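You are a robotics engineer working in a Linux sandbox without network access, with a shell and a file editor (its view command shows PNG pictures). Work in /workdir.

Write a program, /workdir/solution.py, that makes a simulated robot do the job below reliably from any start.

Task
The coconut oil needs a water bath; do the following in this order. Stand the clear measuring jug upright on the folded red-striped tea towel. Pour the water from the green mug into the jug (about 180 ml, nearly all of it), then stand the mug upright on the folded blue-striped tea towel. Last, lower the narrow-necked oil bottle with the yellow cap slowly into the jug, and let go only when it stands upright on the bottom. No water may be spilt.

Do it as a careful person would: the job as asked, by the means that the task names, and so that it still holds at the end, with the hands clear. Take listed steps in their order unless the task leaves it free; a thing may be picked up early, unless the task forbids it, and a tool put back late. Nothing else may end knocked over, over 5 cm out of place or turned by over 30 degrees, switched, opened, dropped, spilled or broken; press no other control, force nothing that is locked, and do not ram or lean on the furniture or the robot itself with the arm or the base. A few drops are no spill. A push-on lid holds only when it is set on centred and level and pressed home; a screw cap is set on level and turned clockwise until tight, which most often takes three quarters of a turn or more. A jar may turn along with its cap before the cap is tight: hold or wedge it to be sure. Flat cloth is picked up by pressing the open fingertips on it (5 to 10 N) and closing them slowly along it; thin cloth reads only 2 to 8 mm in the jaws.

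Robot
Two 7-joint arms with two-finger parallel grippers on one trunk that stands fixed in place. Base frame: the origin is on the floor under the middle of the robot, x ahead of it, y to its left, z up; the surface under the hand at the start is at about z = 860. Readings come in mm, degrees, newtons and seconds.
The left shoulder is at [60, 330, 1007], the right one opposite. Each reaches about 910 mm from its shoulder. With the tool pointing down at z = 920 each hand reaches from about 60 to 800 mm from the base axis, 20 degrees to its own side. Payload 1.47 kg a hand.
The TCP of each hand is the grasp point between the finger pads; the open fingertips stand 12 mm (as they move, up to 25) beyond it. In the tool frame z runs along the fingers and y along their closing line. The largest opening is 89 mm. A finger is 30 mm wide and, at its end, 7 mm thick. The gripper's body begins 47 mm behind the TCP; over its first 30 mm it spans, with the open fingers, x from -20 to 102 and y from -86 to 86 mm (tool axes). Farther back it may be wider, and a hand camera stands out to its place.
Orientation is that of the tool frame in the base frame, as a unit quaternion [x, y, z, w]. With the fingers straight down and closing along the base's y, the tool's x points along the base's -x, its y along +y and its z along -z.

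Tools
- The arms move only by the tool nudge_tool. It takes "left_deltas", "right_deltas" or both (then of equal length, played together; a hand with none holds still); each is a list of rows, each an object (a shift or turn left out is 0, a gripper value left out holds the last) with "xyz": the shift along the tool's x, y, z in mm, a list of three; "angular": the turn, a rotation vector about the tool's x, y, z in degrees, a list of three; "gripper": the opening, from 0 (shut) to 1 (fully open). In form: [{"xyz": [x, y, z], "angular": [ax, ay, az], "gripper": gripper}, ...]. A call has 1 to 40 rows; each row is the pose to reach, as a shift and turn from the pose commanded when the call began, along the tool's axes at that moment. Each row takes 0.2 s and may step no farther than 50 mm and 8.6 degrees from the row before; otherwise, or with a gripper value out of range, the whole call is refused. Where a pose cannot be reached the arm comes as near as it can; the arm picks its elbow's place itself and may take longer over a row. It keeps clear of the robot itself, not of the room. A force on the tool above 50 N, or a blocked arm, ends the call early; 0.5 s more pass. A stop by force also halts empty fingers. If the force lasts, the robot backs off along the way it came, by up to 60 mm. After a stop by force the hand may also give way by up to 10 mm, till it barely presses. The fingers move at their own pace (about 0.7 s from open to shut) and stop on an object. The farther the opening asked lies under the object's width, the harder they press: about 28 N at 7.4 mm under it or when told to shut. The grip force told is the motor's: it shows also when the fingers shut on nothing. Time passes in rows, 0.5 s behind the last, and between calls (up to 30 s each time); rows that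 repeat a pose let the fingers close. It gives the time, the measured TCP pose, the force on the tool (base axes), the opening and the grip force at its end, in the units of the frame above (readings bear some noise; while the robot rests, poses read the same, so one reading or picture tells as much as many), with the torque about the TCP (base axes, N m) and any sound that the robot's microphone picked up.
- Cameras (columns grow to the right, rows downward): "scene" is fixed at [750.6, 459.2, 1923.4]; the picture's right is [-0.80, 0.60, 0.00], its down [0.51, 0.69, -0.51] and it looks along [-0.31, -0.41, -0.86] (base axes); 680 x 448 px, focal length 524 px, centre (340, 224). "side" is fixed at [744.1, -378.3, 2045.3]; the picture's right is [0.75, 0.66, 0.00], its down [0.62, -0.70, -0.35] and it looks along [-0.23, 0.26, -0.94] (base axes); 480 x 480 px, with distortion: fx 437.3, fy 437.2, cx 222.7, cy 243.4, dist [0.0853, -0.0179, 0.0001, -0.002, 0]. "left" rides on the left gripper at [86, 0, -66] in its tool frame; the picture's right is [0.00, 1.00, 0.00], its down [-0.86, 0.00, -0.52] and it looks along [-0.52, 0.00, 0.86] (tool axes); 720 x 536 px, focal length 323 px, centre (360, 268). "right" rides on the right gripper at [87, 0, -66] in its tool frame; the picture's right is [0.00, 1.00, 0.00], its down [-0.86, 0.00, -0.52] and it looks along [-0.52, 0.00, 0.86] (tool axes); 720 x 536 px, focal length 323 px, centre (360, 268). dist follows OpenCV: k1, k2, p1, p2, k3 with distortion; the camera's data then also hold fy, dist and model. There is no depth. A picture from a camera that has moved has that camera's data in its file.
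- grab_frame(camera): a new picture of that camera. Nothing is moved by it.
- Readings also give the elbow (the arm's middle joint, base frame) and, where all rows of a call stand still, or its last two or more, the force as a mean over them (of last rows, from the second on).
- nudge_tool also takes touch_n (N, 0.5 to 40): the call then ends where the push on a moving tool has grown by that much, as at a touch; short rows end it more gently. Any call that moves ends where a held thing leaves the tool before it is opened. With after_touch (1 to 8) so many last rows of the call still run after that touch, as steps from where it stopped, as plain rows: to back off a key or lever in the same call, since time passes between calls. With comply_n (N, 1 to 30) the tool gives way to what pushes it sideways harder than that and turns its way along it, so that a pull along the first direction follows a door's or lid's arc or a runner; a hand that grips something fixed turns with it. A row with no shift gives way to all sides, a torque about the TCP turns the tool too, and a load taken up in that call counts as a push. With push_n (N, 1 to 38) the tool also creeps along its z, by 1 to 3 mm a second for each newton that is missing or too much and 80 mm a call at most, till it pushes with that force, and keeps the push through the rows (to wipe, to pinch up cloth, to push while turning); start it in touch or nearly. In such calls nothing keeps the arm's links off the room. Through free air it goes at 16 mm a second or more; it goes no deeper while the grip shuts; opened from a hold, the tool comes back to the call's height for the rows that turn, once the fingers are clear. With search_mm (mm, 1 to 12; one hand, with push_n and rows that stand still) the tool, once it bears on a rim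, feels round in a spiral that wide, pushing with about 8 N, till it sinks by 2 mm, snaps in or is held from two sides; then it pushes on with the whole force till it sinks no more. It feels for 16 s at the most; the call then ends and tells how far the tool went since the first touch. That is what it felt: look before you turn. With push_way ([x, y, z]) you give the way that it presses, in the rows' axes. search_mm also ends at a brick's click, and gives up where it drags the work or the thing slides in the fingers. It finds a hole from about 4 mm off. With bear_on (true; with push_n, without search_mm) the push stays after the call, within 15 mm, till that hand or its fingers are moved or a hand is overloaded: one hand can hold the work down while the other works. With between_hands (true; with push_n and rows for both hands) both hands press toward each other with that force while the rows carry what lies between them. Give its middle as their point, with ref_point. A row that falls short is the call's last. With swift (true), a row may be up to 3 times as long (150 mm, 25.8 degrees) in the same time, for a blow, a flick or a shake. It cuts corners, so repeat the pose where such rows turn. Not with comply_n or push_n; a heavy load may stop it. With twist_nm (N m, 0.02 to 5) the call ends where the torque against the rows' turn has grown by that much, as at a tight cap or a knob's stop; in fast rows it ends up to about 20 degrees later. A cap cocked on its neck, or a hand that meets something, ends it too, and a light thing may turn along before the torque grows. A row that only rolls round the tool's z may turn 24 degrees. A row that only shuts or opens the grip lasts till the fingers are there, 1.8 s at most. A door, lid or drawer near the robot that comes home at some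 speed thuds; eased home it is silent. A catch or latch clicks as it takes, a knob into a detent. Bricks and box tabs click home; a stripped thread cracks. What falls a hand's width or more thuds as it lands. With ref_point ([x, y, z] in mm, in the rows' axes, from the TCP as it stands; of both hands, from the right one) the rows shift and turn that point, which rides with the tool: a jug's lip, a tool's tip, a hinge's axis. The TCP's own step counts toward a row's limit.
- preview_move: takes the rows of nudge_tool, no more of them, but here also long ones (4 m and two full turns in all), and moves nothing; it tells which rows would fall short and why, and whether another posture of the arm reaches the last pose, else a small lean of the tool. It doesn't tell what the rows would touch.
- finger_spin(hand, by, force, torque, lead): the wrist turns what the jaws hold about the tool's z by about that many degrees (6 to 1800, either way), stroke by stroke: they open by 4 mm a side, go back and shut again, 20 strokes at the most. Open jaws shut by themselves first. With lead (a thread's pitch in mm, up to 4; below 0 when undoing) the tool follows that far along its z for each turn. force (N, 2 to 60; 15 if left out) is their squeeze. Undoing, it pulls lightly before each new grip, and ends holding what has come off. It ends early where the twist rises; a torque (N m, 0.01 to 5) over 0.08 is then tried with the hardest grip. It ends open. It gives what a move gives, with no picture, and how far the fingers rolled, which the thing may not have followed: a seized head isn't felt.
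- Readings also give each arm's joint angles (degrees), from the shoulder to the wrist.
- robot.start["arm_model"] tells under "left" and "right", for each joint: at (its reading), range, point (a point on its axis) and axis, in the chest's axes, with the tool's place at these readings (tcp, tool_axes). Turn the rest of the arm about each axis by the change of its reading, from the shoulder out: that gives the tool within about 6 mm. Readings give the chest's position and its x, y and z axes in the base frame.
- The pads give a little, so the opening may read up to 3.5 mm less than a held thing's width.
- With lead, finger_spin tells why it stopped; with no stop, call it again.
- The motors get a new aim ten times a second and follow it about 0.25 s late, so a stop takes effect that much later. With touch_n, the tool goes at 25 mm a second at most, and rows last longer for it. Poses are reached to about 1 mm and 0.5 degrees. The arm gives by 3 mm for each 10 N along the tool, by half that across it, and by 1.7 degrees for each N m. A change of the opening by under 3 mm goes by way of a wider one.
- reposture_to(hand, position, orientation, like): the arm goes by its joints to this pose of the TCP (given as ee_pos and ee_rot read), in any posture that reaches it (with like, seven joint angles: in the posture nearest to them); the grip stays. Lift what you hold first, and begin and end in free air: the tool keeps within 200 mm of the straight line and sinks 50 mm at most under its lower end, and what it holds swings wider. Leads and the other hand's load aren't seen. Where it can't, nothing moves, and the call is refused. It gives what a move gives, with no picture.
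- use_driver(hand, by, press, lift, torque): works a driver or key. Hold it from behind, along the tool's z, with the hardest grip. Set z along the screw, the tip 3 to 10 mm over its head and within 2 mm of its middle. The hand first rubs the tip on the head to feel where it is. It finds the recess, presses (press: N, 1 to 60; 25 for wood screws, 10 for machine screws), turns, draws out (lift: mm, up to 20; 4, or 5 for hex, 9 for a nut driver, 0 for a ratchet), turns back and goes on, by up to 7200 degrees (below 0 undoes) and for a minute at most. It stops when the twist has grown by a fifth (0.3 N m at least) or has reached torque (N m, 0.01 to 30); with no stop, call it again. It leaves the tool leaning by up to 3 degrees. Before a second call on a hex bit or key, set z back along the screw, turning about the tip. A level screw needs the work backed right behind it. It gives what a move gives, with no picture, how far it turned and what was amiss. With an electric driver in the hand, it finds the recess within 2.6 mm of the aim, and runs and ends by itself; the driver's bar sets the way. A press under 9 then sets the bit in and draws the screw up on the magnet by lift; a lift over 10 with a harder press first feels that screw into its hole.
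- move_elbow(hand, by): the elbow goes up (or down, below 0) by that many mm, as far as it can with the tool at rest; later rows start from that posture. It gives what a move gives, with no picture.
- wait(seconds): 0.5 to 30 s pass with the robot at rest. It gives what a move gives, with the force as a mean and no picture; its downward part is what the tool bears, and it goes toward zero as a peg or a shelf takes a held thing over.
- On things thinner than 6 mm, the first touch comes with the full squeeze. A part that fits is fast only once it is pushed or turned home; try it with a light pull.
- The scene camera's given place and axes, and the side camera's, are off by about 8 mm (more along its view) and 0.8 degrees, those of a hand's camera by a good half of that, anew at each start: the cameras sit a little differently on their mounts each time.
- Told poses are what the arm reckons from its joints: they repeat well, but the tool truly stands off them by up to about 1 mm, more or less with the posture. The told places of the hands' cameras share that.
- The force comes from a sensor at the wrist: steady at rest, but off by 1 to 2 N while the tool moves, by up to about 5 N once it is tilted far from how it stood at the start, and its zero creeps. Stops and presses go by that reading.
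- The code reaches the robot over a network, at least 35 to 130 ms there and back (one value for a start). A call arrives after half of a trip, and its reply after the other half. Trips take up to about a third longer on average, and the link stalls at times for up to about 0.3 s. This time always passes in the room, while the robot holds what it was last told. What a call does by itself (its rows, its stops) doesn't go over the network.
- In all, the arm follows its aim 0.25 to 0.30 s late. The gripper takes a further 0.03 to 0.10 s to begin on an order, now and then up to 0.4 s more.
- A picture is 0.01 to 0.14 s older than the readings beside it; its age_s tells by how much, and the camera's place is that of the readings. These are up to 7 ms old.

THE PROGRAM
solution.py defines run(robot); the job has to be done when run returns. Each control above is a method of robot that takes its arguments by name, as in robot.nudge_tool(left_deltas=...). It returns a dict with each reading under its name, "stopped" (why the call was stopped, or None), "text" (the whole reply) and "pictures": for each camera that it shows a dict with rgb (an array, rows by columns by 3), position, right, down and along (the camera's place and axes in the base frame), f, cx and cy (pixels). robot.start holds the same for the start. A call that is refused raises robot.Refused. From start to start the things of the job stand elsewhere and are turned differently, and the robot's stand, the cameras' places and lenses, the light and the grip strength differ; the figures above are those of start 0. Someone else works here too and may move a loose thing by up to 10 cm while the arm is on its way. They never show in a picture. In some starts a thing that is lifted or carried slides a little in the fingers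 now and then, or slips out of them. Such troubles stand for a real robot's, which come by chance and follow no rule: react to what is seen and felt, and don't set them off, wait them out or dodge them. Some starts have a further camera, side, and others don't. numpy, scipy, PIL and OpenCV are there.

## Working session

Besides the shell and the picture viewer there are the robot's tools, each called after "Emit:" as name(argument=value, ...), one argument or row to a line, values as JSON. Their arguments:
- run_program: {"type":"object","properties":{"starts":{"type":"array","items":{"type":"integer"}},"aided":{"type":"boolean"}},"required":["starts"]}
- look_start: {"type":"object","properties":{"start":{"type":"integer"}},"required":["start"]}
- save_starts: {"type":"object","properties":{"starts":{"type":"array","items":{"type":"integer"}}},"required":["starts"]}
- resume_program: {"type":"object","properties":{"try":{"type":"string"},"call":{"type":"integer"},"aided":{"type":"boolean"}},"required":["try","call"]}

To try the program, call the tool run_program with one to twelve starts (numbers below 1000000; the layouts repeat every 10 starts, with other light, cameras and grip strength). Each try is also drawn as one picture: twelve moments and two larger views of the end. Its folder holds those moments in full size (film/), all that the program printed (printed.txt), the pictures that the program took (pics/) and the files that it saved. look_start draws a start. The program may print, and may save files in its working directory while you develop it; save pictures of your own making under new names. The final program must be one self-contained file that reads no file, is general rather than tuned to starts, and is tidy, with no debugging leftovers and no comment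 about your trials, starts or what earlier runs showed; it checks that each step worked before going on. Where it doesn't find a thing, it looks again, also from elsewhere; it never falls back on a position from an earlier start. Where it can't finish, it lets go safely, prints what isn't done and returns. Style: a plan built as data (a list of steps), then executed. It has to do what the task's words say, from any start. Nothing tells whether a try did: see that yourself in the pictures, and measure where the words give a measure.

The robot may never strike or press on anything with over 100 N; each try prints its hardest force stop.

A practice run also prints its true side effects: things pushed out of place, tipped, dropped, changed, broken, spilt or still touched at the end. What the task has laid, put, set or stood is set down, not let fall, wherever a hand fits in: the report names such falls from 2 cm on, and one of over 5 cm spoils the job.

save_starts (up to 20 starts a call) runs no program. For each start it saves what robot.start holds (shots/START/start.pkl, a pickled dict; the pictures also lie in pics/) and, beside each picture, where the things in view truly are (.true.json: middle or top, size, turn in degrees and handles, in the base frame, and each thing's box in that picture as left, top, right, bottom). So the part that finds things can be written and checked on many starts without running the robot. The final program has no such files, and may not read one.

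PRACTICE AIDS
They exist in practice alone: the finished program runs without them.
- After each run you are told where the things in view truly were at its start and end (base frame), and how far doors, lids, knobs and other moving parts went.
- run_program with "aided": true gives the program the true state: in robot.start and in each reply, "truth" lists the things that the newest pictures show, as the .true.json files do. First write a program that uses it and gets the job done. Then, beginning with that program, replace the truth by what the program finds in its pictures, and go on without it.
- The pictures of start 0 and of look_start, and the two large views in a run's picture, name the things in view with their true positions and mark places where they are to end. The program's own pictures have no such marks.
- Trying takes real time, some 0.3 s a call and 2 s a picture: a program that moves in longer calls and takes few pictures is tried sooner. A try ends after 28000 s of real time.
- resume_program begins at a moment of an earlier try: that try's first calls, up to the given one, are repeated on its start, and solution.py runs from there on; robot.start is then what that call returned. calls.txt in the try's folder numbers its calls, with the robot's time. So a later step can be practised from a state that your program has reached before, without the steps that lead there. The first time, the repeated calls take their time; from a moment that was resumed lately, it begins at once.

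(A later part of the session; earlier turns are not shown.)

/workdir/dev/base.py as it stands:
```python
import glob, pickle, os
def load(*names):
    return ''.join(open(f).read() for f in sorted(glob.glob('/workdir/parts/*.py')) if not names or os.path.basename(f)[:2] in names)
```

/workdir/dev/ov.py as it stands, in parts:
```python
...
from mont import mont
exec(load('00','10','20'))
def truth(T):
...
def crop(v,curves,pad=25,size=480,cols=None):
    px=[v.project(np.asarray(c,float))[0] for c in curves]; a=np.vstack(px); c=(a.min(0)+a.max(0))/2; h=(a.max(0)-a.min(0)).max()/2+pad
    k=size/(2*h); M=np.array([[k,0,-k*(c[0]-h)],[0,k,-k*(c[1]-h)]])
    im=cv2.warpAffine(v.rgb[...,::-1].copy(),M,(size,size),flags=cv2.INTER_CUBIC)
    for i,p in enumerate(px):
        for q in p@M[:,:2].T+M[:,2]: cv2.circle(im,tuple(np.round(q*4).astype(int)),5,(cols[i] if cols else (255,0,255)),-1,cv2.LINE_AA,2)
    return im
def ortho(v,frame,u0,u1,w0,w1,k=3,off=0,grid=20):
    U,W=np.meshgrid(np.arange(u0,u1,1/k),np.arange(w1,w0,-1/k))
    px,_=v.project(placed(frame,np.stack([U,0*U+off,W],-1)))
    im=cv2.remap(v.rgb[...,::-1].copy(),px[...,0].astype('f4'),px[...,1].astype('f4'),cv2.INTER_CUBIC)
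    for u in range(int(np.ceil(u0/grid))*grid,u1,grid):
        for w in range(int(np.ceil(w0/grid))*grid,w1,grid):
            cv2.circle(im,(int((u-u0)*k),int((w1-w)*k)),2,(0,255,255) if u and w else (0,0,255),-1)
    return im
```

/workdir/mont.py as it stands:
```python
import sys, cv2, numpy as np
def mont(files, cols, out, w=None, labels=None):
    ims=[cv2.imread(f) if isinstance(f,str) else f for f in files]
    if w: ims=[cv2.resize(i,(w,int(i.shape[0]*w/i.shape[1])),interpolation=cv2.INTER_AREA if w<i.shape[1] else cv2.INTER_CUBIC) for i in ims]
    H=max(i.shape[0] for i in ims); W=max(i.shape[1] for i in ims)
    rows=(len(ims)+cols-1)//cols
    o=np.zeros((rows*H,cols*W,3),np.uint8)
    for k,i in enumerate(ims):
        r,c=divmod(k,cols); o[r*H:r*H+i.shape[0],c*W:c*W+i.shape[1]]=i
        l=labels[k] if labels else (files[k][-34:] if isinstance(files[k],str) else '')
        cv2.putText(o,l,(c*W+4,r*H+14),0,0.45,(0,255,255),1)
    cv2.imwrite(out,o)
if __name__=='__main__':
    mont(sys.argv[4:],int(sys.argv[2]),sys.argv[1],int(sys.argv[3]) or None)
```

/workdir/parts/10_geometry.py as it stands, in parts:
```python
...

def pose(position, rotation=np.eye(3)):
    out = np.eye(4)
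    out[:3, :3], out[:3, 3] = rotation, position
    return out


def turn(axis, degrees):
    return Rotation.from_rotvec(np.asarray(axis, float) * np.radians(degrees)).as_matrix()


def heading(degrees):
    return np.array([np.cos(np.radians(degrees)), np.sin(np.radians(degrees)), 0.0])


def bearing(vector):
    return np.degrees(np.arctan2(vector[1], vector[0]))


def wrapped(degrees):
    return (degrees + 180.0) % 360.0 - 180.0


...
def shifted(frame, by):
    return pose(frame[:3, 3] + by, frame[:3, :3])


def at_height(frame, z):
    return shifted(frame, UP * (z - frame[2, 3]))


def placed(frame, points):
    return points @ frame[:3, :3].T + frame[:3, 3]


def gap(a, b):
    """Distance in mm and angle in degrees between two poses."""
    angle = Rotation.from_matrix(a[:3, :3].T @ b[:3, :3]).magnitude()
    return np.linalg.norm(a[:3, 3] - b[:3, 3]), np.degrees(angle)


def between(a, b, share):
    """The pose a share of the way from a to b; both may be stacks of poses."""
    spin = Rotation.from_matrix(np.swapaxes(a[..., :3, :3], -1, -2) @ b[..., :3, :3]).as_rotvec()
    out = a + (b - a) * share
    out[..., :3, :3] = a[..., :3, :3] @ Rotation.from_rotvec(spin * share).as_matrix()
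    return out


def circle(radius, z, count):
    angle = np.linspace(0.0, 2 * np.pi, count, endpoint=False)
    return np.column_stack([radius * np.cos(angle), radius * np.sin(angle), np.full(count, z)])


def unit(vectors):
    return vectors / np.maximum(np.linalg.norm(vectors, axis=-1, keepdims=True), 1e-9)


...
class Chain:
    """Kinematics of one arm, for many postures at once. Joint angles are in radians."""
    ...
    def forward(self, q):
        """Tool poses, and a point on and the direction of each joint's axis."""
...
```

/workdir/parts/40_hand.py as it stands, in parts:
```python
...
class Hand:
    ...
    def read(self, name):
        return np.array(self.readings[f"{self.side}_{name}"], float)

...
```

View /workdir/viz/a.png

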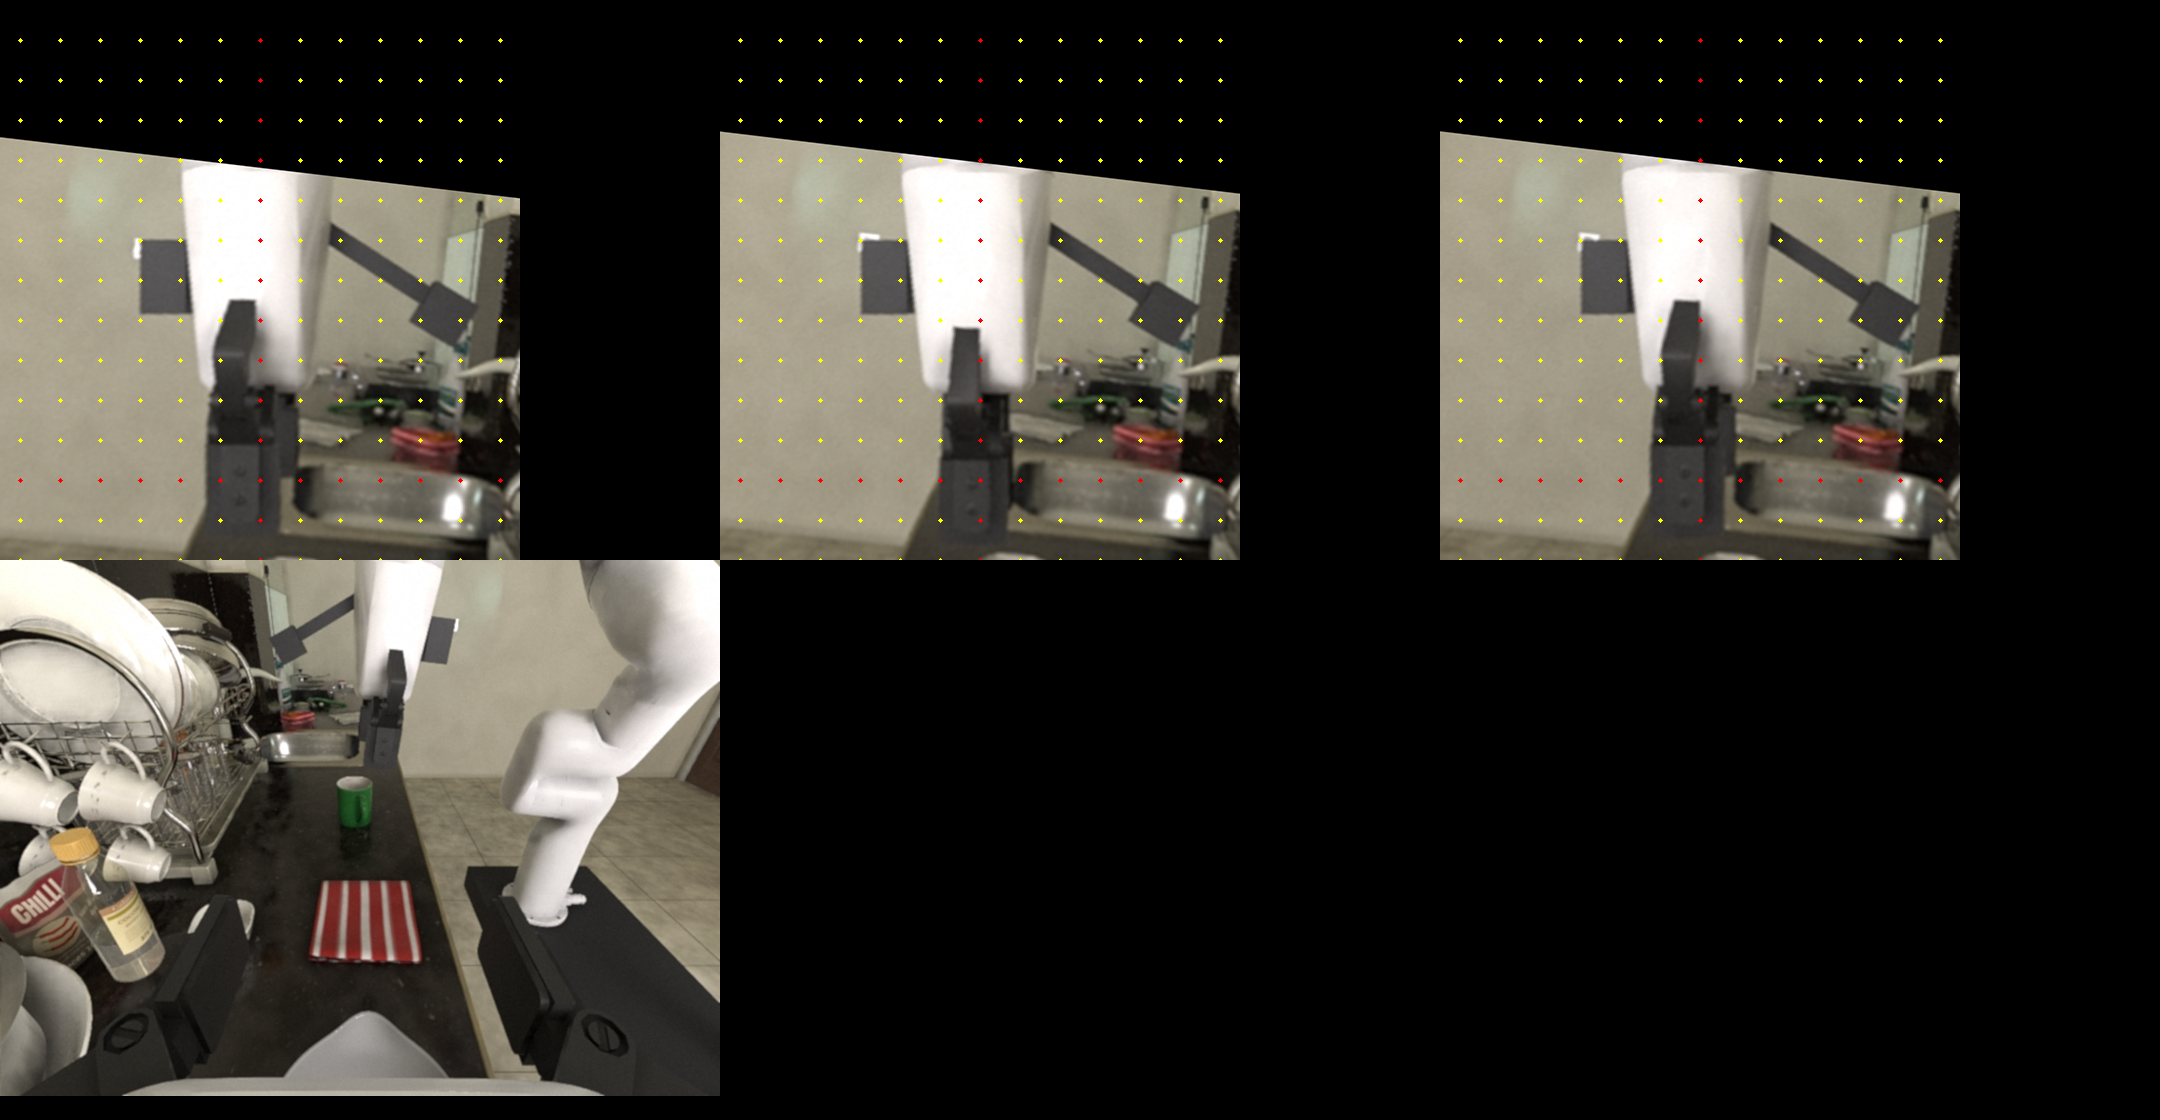

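```bash
cd /workdir; cat > parts/00_head.py <<'E'
"""Water bath for the coconut oil. Lengths are in mm, angles in degrees, forces in N."""
from dataclasses import dataclass
from functools import cached_property
from itertools import combinations, product

import cv2
import numpy as np
from scipy.optimize import least_squares
from scipy.spatial import cKDTree
from scipy.spatial.transform import Rotation

UP = np.array([0.0, 0.0, 1.0])
COUNTER = 860.0
WORK_AREA = ((270.0, 860.0), (-760.0, 760.0))
TOWEL_SIDE, TOWEL_THICKNESS = 152.0, 17.0
FULL_WIDTH = 89.0
ROW_TIME = 0.2
FREE = (200.0, 38.0)
REST_PULL = np.array([0.1, 0.0, 0.4, 0.0, 0.1, 0.0, 0.0])
MOUNT_SPREAD = np.array([5.0, 5.0, 5.0, 0.5, 0.5, 0.5])


@dataclass(frozen=True)
class Shape:
    """A round thing in its own frame: origin under its axis, z up, x toward its handle."""
    name: str
    foot: tuple          # radius and height of the lower circle of the part that is sought in pictures
    rim: tuple           # radius and height of the upper one
    wall_ink: str
    top_ink: str
    radius: float        # of the whole body
    jaws: float          # width where it is gripped
    handle: tuple = ()   # radius and height along the handle's middle line
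    handle_width: float = 0.0

    @property
    def height(self):
        return self.rim[1]

    @property
    def handle_line(self):
        return np.array([(radius, 0.0, z) for radius, z in self.handle]).reshape(-1, 3)


JUG = Shape("jug", (50.0, 2.0), (59.5, 145.0), "pale", "pale", 62.0, 22.0,
            ((68, 133), (78, 133), (88, 130), (95, 118), (95, 103), (95, 88), (94, 73), (94, 58), (93, 43)), 22.0)
MUG = Shape("mug", (37.5, 3.0), (38.5, 95.0), "green", "bright", 39.0, 78.0,
            ((47, 79), (56, 80), (66, 74), (71, 60), (70, 46), (65, 32), (56, 21), (47, 16)), 14.0)
BOTTLE = Shape("bottle", (17.5, 181.0), (17.5, 204.0), "yellow", "yellow", 30.0, 35.0)
E
cat > parts/20_camera.py <<'E'


# ---------------------------------------------------------------- pictures

def excess(channel, others):
    """How far one colour channel stands out, as a share of its own value."""
    return (channel - others) / (channel + 30.0)


# Each ink rises by about 1 from the surroundings to the thing that has it.
INKS = {
    "pale": lambda r, g, b: np.log(np.minimum(np.minimum(r, g), b) + 15.0) / 0.35,
    "bright": lambda r, g, b: np.log(g + 15.0) / 0.45,
    "green": lambda r, g, b: 2 * np.clip((excess(g, np.maximum(r, b)) - 0.12) / 0.25, 0, 1) * np.clip(g / 45 - 0.6, 0, 1),
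    "yellow": lambda r, g, b: 2 * np.clip((excess(r, b) - 0.2) / 0.2, 0, 1) * np.clip((np.minimum(r, g) - 70) / 50, 0, 1),
    "red": lambda r, g, b: np.clip((excess(r, np.maximum(g, b)) - 0.2) / 0.15, 0, 1),
    "blue": lambda r, g, b: np.clip((excess(b, r) - 0.15) / 0.15, 0, 1),
}


def sample(image, pixels):
    flat = pixels.reshape(-1, 2).astype(np.float32)
    rows = np.pad(flat, ((0, -len(flat) % 1024), (0, 0))).reshape(-1, 1024, 2)
    return cv2.remap(image, rows, None, cv2.INTER_LINEAR).ravel()[:len(flat)].reshape(pixels.shape[:-1])


class View:
    """A picture and its camera.

    mount is the camera's error, as a shift and a turn in its own axes. boxes (sets of corners)
    and balls (rows of x, y, z, radius) are the parts of the robot that may cover the scene.
    """

    def __init__(self, picture, mount=np.zeros(6), boxes=(), balls=()):
        self.picture, self.rgb = picture, np.ascontiguousarray(picture["rgb"])
        self.boxes, self.balls = list(boxes), balls
        self.focal = np.array([picture["f"], picture.get("fy", picture["f"])])
        self.centre = np.array([picture["cx"], picture["cy"]]) - 0.5
        self.size = np.array(self.rgb.shape[1::-1])
        self.inks = {}
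        self.remount(mount)

    def remount(self, mount):
        told = np.column_stack([self.picture[name] for name in ("right", "down", "along")])
        self.origin = self.picture["position"] + told @ mount[:3]
        self.axes = told @ Rotation.from_rotvec(mount[3:], degrees=True).as_matrix()
        self.__dict__.pop("clear", None)

    def project(self, points):
        local = (points - self.origin) @ self.axes
        return np.clip(local[..., :2] / np.maximum(local[..., 2:], 1e-3), -20, 20) * self.focal + self.centre

    def rays(self, pixels):
        flat = (pixels - self.centre) / self.focal
        return unit(np.concatenate([flat, np.ones_like(flat[..., :1])], -1) @ self.axes.T)

    def without(self, mask, boxes):
        for corners in boxes:
            if ((corners - self.origin) @ self.axes[:, 2]).min() > 1.0:
                cv2.fillConvexPoly(mask, cv2.convexHull(self.project(corners).astype(np.int32)), 0.0)
        return mask

    @cached_property
    def clear(self):
        """1 where the robot does not cover the scene."""
        mask = np.pad(np.ones(self.size[::-1] - 4, np.float32), 2)
        for *middle, radius in self.balls:
            ahead = (middle - self.origin) @ self.axes[:, 2]
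            if ahead > 1.8 * radius:
                self.without(mask, [middle + radius * BALL])
        return self.without(mask, self.boxes)

    def ink(self, name, blur):
        """An ink of the picture, blurred by about that many pixels."""
        key = name, max(round(2 * np.log2(blur)), -1)
        if key not in self.inks:
            ink = INKS[name](*cv2.split(self.rgb.astype(np.float32))).astype(np.float32)
            self.inks[key] = cv2.GaussianBlur(ink, (0, 0), 2 ** (key[1] / 2))
        return self.inks[key]

    @cached_property
    def grey(self):
        return np.sqrt(cv2.cvtColor(self.rgb, cv2.COLOR_RGB2GRAY).astype(np.float32))


def calibrate(views):
    """The mount error of a hand's camera: the one with which the rays to matching features meet."""
    sift = cv2.SIFT_create(2500, contrastThreshold=0.015, enable_precise_upscale=True)
    features = [sift.detectAndCompute((16 * view.grey).astype(np.uint8), view.clear.astype(np.uint8))
                for view in views]
    pairs = []
    for (a, (keys_a, codes_a)), (b, (keys_b, codes_b)) in combinations(zip(views, features), 2):
        matches = np.array([(keys_a[best.queryIdx].pt, keys_b[best.trainIdx].pt)
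                            for best, second in cv2.BFMatcher().knnMatch(codes_a, codes_b, k=2)
                            if best.distance < 0.72 * second.distance]).reshape(-1, 2, 2)
        pairs.append((a, b, matches[np.linalg.norm(matches[:, 0] - matches[:, 1], axis=1) > 4][:150]))

    def misses(mount):
        for view in views:
            view.remount(mount)
        out = []
        for a, b, matches in pairs:
            base, ray_a, ray_b = b.origin - a.origin, a.rays(matches[:, 0]), b.rays(matches[:, 1])
            across_a, across_b = np.cross(base, ray_a), np.cross(base, ray_b)
            out.append(a.focal[0] * (across_a * ray_b).sum(1) / np.sqrt((across_a ** 2 + across_b ** 2).sum(1)))
        return np.concatenate(out)

    def softened(mount, scale):
        miss = misses(mount)
        return np.concatenate([np.sign(miss) * np.sqrt(np.log1p((miss / scale) ** 2)), mount / MOUNT_SPREAD])

    mount = np.zeros(6)
    for scale in (4.0, 1.5, 0.5):
        mount = least_squares(softened, mount, args=(scale,)).x
    return mount, int((np.abs(misses(mount)) < 1.0).sum())


def surface_points(middle, *others):
    """Points on the edges and textures that three views taken side by side agree on."""
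    def texture(view):
        fine = cv2.GaussianBlur(view.grey, (0, 0), 0.8)
        return (fine - cv2.blur(fine, (9, 9))) * view.clear

    rays = middle.rays(np.stack(np.meshgrid(*map(np.arange, middle.size)), -1))
    rays /= (rays @ middle.axes[:, 2])[..., None]
    corners = np.array([(0, 0), (1, 0), (1, 1), (0, 1)]) * (middle.size - 1)
    depths = 1 / np.linspace(1 / 1000, 1 / 170, 100)
    own, theirs = texture(middle), [texture(view) for view in others]
    energy = cv2.blur(own ** 2, (9, 9)) + 0.01
    likeness = np.ones((len(depths), *own.shape), np.float32)
    for layer, depth in zip(likeness, depths):
        for view, image in zip(others, theirs):
            there = view.project(middle.origin + depth * rays[corners[:, 1], corners[:, 0]])
            warp = cv2.getPerspectiveTransform(there.astype(np.float32), corners.astype(np.float32))
            moved = cv2.warpPerspective(image, warp, tuple(middle.size))
            np.minimum(layer, cv2.blur(moved * own, (9, 9)) / np.sqrt(energy * (cv2.blur(moved ** 2, (9, 9)) + 0.01)),
                       out=layer)
    best, top = likeness.argmax(0), likeness.max(0)
    for index, layer in enumerate(likeness):
        layer[np.abs(best - index) <= 4] = -1
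    index = np.where((top > 0.65) & (top - likeness.max(0) > 0.15), best, -1).astype(np.int16)
    cv2.filterSpeckles(index, -1, 60, 1)
    return (middle.origin + rays * depths[best][..., None])[index >= 0]
E
cat > parts/30_find.py <<'E'


# ---------------------------------------------------------------- finding things

def soft(contrast):
    return contrast / np.sqrt(1.0 + contrast ** 2)


def outline_match(view, shape, frames, probe):
    """Summed contrast across the shape's outline, probe mm to each side, and how much of it is in view."""
    (foot_radius, foot_z), (rim_radius, rim_z) = shape.foot, shape.rim
    eyes = np.einsum("nji,nj->ni", frames[:, :3, :3], view.origin - frames[:, :3, 3])
    flare = (rim_radius - foot_radius) / (rim_z - foot_z)
    half = np.arccos(np.clip((foot_radius + flare * (eyes[:, 2] - foot_z)) / np.hypot(*eyes[:, :2].T), 0, 1))[:, None]
    spread = np.concatenate([np.linspace(-0.8, 0.8, 6), np.repeat([-1.0, 1.0], 5), np.zeros(24)])
    around = np.concatenate([np.zeros(16), np.linspace(-np.pi, np.pi, 24, endpoint=False)])
    rise = np.concatenate([np.zeros(6), np.tile(np.linspace(0.15, 0.85, 5), 2), np.ones(24)])
    angle = np.arctan2(eyes[:, 1], eyes[:, 0])[:, None] + half * spread + around
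    radial = np.stack([np.cos(angle), np.sin(angle), np.zeros_like(angle)], -1)
    points = radial * (foot_radius + rise * (rim_radius - foot_radius))[:, None] \
        + UP * (foot_z + rise * (rim_z - foot_z))[:, None]
    near_rim = (rise == 1) & (np.abs(around) < half)
    far_rim = (rise == 1) & ~near_rim
    outward = probe * unit(radial + 0.6 * UP * (1.0 * far_rim - (near_rim | (rise == 0)))[..., None])
    inner, outer = (view.project(placed(frames, points + sign * outward)) for sign in (-1, 1))
    blur = 0.45 * probe * view.focal[0] / np.median(np.linalg.norm(eyes - UP * rim_z, axis=1))
    wall, top = (sample(ink, inner) - sample(ink, outer)
                 for ink in (view.ink(shape.wall_ink, blur), view.ink(shape.top_ink, blur)))
    contrast = np.where(far_rim, top, np.where(near_rim, np.abs(wall), wall))
    weight = sample(view.clear, inner) * sample(view.clear, outer) * np.where(rise == 1, 1.0, np.minimum(half, 1.0))
    if shape.wall_ink == shape.top_ink:
        weight = weight * np.where(near_rim, 0.2, 1.0)
    return (np.maximum(soft(contrast), -0.2) * weight).mean(1), weight.mean(1)


def outline_score(views, shape, frames, probe):
    contrast, seen = np.sum([outline_match(view, shape, frames, probe) for view in views], axis=0)
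    return contrast / (np.maximum(seen, 0.45) + 0.03 * len(views))


def refine(views, shape, frame, freedoms, probes=(5.0, 3.0, 2.0, 1.5)):
    """Moves the frame to the best match. freedoms are rows of a shift and a turn about the rim's middle."""
    moves = np.array(list(product((0, -1, 1), repeat=len(freedoms)))) @ np.array(freedoms, float)
    for probe in probes:
        for size in (0.5, 0.2):
            steps = pose(moves[:, :3] * probe * size, Rotation.from_rotvec(moves[:, 3:] * probe * size, True).as_matrix())
            steps = pose(UP * shape.height) @ steps @ pose(-UP * shape.height)
            for _ in range(8):
                scores = outline_score(views, shape, frame @ steps, probe)
                frame = frame @ steps[scores.argmax()]
                if scores.argmax() == 0:
                    break
    return frame, float(outline_score(views, shape, frame[None], 3.0)[0])


def handle_direction(views, shape, frame):
    """The frame turned so that its x points at the handle, and how plainly the handle shows there."""
    frames = frame @ pose(np.zeros(3), turn(UP, np.arange(0.0, 360.0, 1.5)))
    line = placed(frames, shape.handle_line)
    total, seen = np.zeros(len(frames)), np.zeros(len(frames))
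    body = placed(frame, np.vstack([circle(shape.foot[0], shape.foot[1], 24), circle(*shape.rim, 24)]))
    for view in views:
        flank = (shape.handle_width / 2 + 4) * unit(np.cross(np.gradient(line, axis=1), line - view.origin))
        ink = view.ink(shape.wall_ink, 2.5 * view.focal[0] / np.linalg.norm(view.origin - line[0, 0]))
        middle, left, right = (sample(ink, view.project(line + side * flank)) for side in (0, -1, 1))
        shown = sample(view.without(view.clear.copy(), [body]), view.project(line))
        total += (shown * np.maximum(soft(middle - np.maximum(left, right)), -0.1)).mean(1)
        seen += shown.mean(1)
    scores = total / (seen + 0.15 * len(views))
    scores = sum(np.roll(scores, shift) for shift in range(-2, 3)) / 5
    return frames[scores.argmax()], float(scores.max())


def grid(area, step):
    return np.stack(np.meshgrid(*(np.arange(low, high, step) for low, high in area), indexing="ij"), -1)


def around(frame, reach):
    return tuple((middle - reach, middle + reach) for middle in frame[:2, 3])


def find_standing(views, shape, area, level):
    """The best match for the shape standing upright in the area at that level, and its score."""
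    spots = grid(area, 6.0 if shape.rim[0] < 30 else 8.0).reshape(-1, 2)
    frames = pose(np.column_stack([spots, np.full(len(spots), level)]))
    scores, found = outline_score(views, shape, frames, 7.0), []
    for _ in range(4):
        best = scores.argmax()
        found.append(refine(views, shape, frames[best], SLIDING))
        scores[np.linalg.norm(spots - spots[best], axis=1) < 30] = -1
    return max(found, key=lambda each: each[1])


def find_towel(views, colour, area, covers):
    """The middle of the striped square, and its score. covers are things that may hide part of it."""
    cell = 3.0
    spots = grid([(low - 110, high + 110) for low, high in area], cell)
    points = np.dstack([spots, np.full(spots.shape[:2], COUNTER + TOWEL_THICKNESS - 3)])
    evidence, seen = np.zeros((2, *spots.shape[:2]), np.float32)
    for view in views:
        pixels = view.project(points)
        shown = sample(view.without(view.clear.copy(), covers), pixels)
        cloth = cv2.morphologyEx(sample(view.ink(colour, 0.7), pixels) * shown, cv2.MORPH_CLOSE, np.ones((9, 9)))
        evidence += (2 * cloth - 1) * shown
        seen += shown
    evidence /= seen + 0.1
    offsets = grid([(-129.0, 130.0)] * 2, cell)
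    best = -np.inf, None
    for yaw in range(0, 90, 6):
        edge = np.abs(offsets @ turn(UP, yaw)[:2, :2]).max(-1) - TOWEL_SIDE / 2
        kernel = (edge < 0) - 1.0 * ((edge >= 0) & (edge < 15))
        match = cv2.filter2D(evidence, -1, kernel / np.abs(kernel).sum(), borderType=cv2.BORDER_CONSTANT)
        if match.max() > best[0]:
            best = float(match.max()), pose(points.reshape(-1, 3)[match.argmax()], turn(UP, yaw))
    return at_height(best[1], COUNTER + TOWEL_THICKNESS), best[0]
E
cat >> parts/00_head.py <<'E'

SLIDING = np.eye(6)[:2]
BALL = np.array([way / np.linalg.norm(way) for way in product((-1.0, 0.0, 1.0), repeat=3) if any(way)])
E
python3 - <<'E'
s=open('parts/10_geometry.py').read()
a=s.index("def pose("); b=s.index("def bearing")
s=s[:a]+'''def pose(position, rotation=np.eye(3)):
    """A 4 x 4 pose, or a stack of them; most helpers here take stacks as well."""
    position = np.asarray(position, float)
    out = np.tile(np.eye(4), (*np.broadcast_shapes(position.shape[:-1], rotation.shape[:-2]), 1, 1))
    out[..., :3, :3], out[..., :3, 3] = rotation, position
    return out


def turn(axis, degrees):
    return Rotation.from_rotvec(axis * np.asarray(degrees, float)[..., None], degrees=True).as_matrix()


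def heading(degrees):
    angle = np.radians(degrees)
    return np.stack([np.cos(angle), np.sin(angle), np.zeros_like(angle)], -1)


'''+s[b:]
s=s.replace("return np.degrees(np.arctan2(vector[1], vector[0]))","return np.degrees(np.arctan2(vector[..., 1], vector[..., 0]))")
s=s.replace("return pose(frame[:3, 3] + by, frame[:3, :3])","return pose(frame[..., :3, 3] + by, frame[..., :3, :3])")
s=s.replace("return shifted(frame, UP * (z - frame[2, 3]))","return shifted(frame, UP * (z - frame[..., 2, 3])[..., None])")
s=s.replace("return points @ frame[:3, :3].T + frame[:3, 3]","return points @ np.swapaxes(frame[..., :3, :3], -1, -2) + frame[..., None, :3, 3]")
a=s.index("def gap("); b=s.index("def between")
s=s[:a]+'''def gap(a, b):
    """The distance and the angle between two poses."""
    angle = Rotation.from_matrix(np.swapaxes(a[..., :3, :3], -1, -2) @ b[..., :3, :3]).magnitude()
    return np.linalg.norm(a[..., :3, 3] - b[..., :3, 3], axis=-1), np.degrees(angle)


'''+s[b:]
s=s.replace('"""The pose a share of the way from a to b; both may be stacks of poses."""','"""The pose a share of the way from a to b."""')
s+='''

def box(*spans):
    return np.array(list(product(*spans)), float)


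def fingertip(width):
    """How far the fingertips stand beyond the TCP."""
    return 12.0 + 13.0 * np.sqrt(max(1.0 - (width / FULL_WIDTH) ** 2, 0.0))


def finger_boxes(width):
    """Corners of the parts of the gripper that its own camera sees, in tool axes."""
    half, tip = width / 2, fingertip(width)
    finger = [box((-18, 18), (half - 3, half + 14), (tip - 50, tip + 3)),
              box((-20, 20), (half - 14, half + 45), (-58, tip - 36))]
    return finger + [part * [1, -1, 1] for part in finger] + [box((-30, 30), (-45, 45), (-58, -45))]


def hand_balls(width):
    """Balls (x, y, z, radius) that fill the gripper and its camera, in tool axes."""
    half, tip = width / 2, fingertip(width)
    finger = np.array([(0, half + 2, tip - 10, 13), (0, half + 4, tip - 35, 15), (0, half + 22, tip - 68, 21),
                       (0, 25, -75, 30)])
    body = [(0, 0, -115, 42), (0, 0, -165, 44), (90, 0, -80, 24), (58, 0, -106, 14), (-44, 0, -102, 26)]
    return np.vstack([finger, finger * [1, -1, 1, 1], body])


def link_balls(points):
    """Balls that fill the arm's links, from the points on its joints' axes."""
    shares = np.array([0.0, 0.25, 0.5, 0.75])[:, None]
    middles = np.concatenate([points[:, None, a] + shares * (points[:, None, b] - points[:, None, a])
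                              for a, b in ((1, 3), (3, 5))] + [points[:, 5:], points[:, 5:].mean(1, keepdims=True)], 1)
    radii = np.array([80, 80, 80, 80, 80, 80, 75, 65, 65, 55, 60.0])
    return np.concatenate([middles, np.broadcast_to(radii[:, None], (*middles.shape[:2], 1))], 2)


def moved_balls(frames, balls):
    middles = placed(frames, balls[..., :3])
    return np.concatenate([middles, np.broadcast_to(balls[..., 3:], (*middles.shape[:-1], 1))], -1)
'''
open('parts/10_geometry.py','w').write(s)
s=open('dev/ov.py').read()
s=s.replace("load('00','10','20')","load('00','10','20','30')").replace("v.project(np.asarray(c,float))[0]","v.project(np.asarray(c,float))").replace("px,_=v.project","px=v.project")
s+='''
def mkview(s,M,start=None):
    w=s['all'][s['cam']][2] if 'all' in s else 88.8
    balls=[]
    if 'all' in s and start is not None:
        for h,(T,q,wd) in s['all'].items():
            balls.append(link_balls(Chain(start,h).forward(q[None])[1])[0])
            if h!=s['cam']: balls.append(moved_balls(T,hand_balls(wd)))
    return View(s,M[s['cam']],[placed(s['T'],b) for b in finger_boxes(w)],np.vstack(balls) if balls else ())
'''
open('dev/ov.py','w').write(s)
E
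cat > /tmp/t.py <<'E'
exec(open('/workdir/dev/ov.py').read())
import time
np.set_printoptions(precision=1,suppress=True,linewidth=150)
ims=[]
for run in ('005_start1','005_start2','004_start4'):
    S=pickle.load(open(f'runs/{run}/shots.pkl','rb')); M=pickle.load(open(f'runs/{run}/mount.pkl','rb')); o=truth(S[0]['truth']); s0=pickle.load(open(f'shots/{run[9:]}/start.pkl','rb'))
    V=[mkview(s,M,s0) for s in S if s['tag'] in('start','cal','park')]
    for sh in (JUG,MUG,BOTTLE):
        t=time.time(); f,sc=find_standing(V,sh,WORK_AREA,860.); hs=0
        if sh.handle: f,hs=handle_direction(V,sh,f)
        T=o[sh.name]; print(run,sh.name,f[:3,3]-T[:3,3],round(sc,2),'yaw',round(wrapped(bearing(f[:3,0])-bearing(T[:3,0])),1),round(hs,2),round(time.time()-t,1))
        out=[]
        for v in [mkview(s,M,s0) for s in S if s['tag'] not in('hand','own')]:
            if outline_match(v,sh,T[None],3.)[1][0]<0.45: continue
            f,sc=find_standing([v],sh,around(T,130),860.); out.append(f'{np.linalg.norm(f[:3,3]-T[:3,3]):.1f}/{sc:.2f}')
        print('    single',' '.join(out))
    for c in('red','blue'):
        t=time.time(); f,sc=find_towel(V,c,WORK_AREA,[]); print(run,c,f[:2,3]-o[c][:2,3],round(sc,2),round(time.time()-t,1))
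    if run[2]=='5':
        V=[mkview(s,M,s0) for s in S if s['tag']=='scan']; t=time.time()
        p=np.vstack([surface_points(*V[i:i+3]) for i in range(0,12,3)]); print(time.time()-t,len(p))
        p=p[p[:,2]>885]; p=p[np.argsort(p[:,2])]; top=np.zeros((480,960))
        i=((1000-p[:,0])*.6).astype(int); j=((800-p[:,1])*.6).astype(int); k=(i>=0)&(i<480)&(j>=0)&(j<960); top[i[k],j[k]]=p[k,2]; top=cv2.dilate(top,np.ones((2,2)))
        im=cv2.applyColorMap(np.clip((top-860)/500*255,0,255).astype('u1'),cv2.COLORMAP_TURBO); im[top==0]=0; ims.append(im)
for v in V[0:1]+[mkview(s,M,s0) for s in pickle.load(open(f'runs/005_start2/shots.pkl','rb')) if s['tag']=='scan'][6:7]:
    im=v.rgb[...,::-1].copy(); cs,_=cv2.findContours((v.clear<.5).astype('u1'),cv2.RETR_LIST,cv2.CHAIN_APPROX_SIMPLE); cv2.drawContours(im,cs,-1,(0,255,0),1); ims.append(im)
mont(ims,2,'viz/a.png')
E
python3 /tmp/t.py
```

```text
005_start1 jug [0.2 1.  0. ] 0.74 yaw -2.0 0.35 1.6
    single 1.3/0.79 1.3/0.71 2.1/0.81 0.7/0.82 1.0/0.78 0.9/0.76 0.8/0.76 1.1/0.69 2.3/0.77 3.2/0.66 0.9/0.75 0.6/0.62 1.7/0.74 1.1/0.73 2.5/0.70
005_start1 mug [-0.1  2.5  0. ] 0.65 yaw -0.5 0.24 1.3
    single 1.7/0.77 2.3/0.64 0.8/0.76 1.6/0.75 1.6/0.76 3.9/0.67
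005_start1 bottle [1.  0.7 0. ] 0.73 yaw 13.0 0 2.2
    single 3.4/0.74 1.3/0.82 1.2/0.81 1.0/0.83 1.2/0.82 1.4/0.79 1.0/0.82 1.0/0.77 1.3/0.72 1.1/0.77 0.8/0.80 1.3/0.78 1.0/0.78 1.2/0.78
005_start1 red [-3.  2.] 0.79 0.2
005_start1 blue [-2.  1.] 0.79 0.2
3.4433937072753906 416607
005_start2 jug [-0.9 -0.9  0. ] 0.78 yaw 0.5 0.55 1.2
    single 0.7/0.79 2.7/0.79 1.3/0.74 0.7/0.83 0.8/0.79 0.2/0.80 1.9/0.80 1.4/0.83 2.0/0.82 0.8/0.78 2.0/0.85 1.6/0.76
005_start2 mug [-0.9  0.1  0. ] 0.69 yaw 0.5 0.25 1.3
    single 1.3/0.82 1.0/0.70 1.0/0.76 1.2/0.78 0.8/0.72 1.2/0.67
005_start2 bottle [-0.3 -0.8  0. ] 0.62 yaw 86.0 0 2.1
    single 1.4/0.62 4.0/0.79 3.1/0.68 3.5/0.79 2.2/0.82 2.3/0.79 3.4/0.68 1.4/0.78 0.5/0.74 2.0/0.78 2.1/0.78 1.1/0.74 1.0/0.78
005_start2 red [-1.  0.] 0.83 0.2
005_start2 blue [-2. -2.] 0.78 0.2
3.43652081489563 360237
004_start4 jug [-1.   0.3  0. ] 0.75 yaw -0.5 0.6 2.1
    single 0.6/0.80 1.5/0.66 1.0/0.77 0.7/0.84 1.5/0.74 1.2/0.74 2.1/0.78 0.8/0.78 1.2/0.73 1.4/0.66 1.1/0.63 0.9/0.68 1.1/0.73 1.2/0.70
004_start4 mug [-1.3 -0.5  0. ] 0.73 yaw 1.0 0.38 2.3
    single 0.9/0.76 1.4/0.78 1.4/0.77 1.9/0.75 1.2/0.76 1.3/0.74 2.1/0.73 3.0/0.73 0.8/0.76
004_start4 bottle [-0.1 -0.6  0. ] 0.7 yaw 40.0 0 3.3
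    single 1.4/0.81 1.1/0.73 1.2/0.75 0.6/0.81 1.4/0.73 0.8/0.73 0.9/0.66 0.5/0.83
004_start4 red [-2.  1.] 0.83 0.2
004_start4 blue [-5. -3.] 0.81 0.2
```

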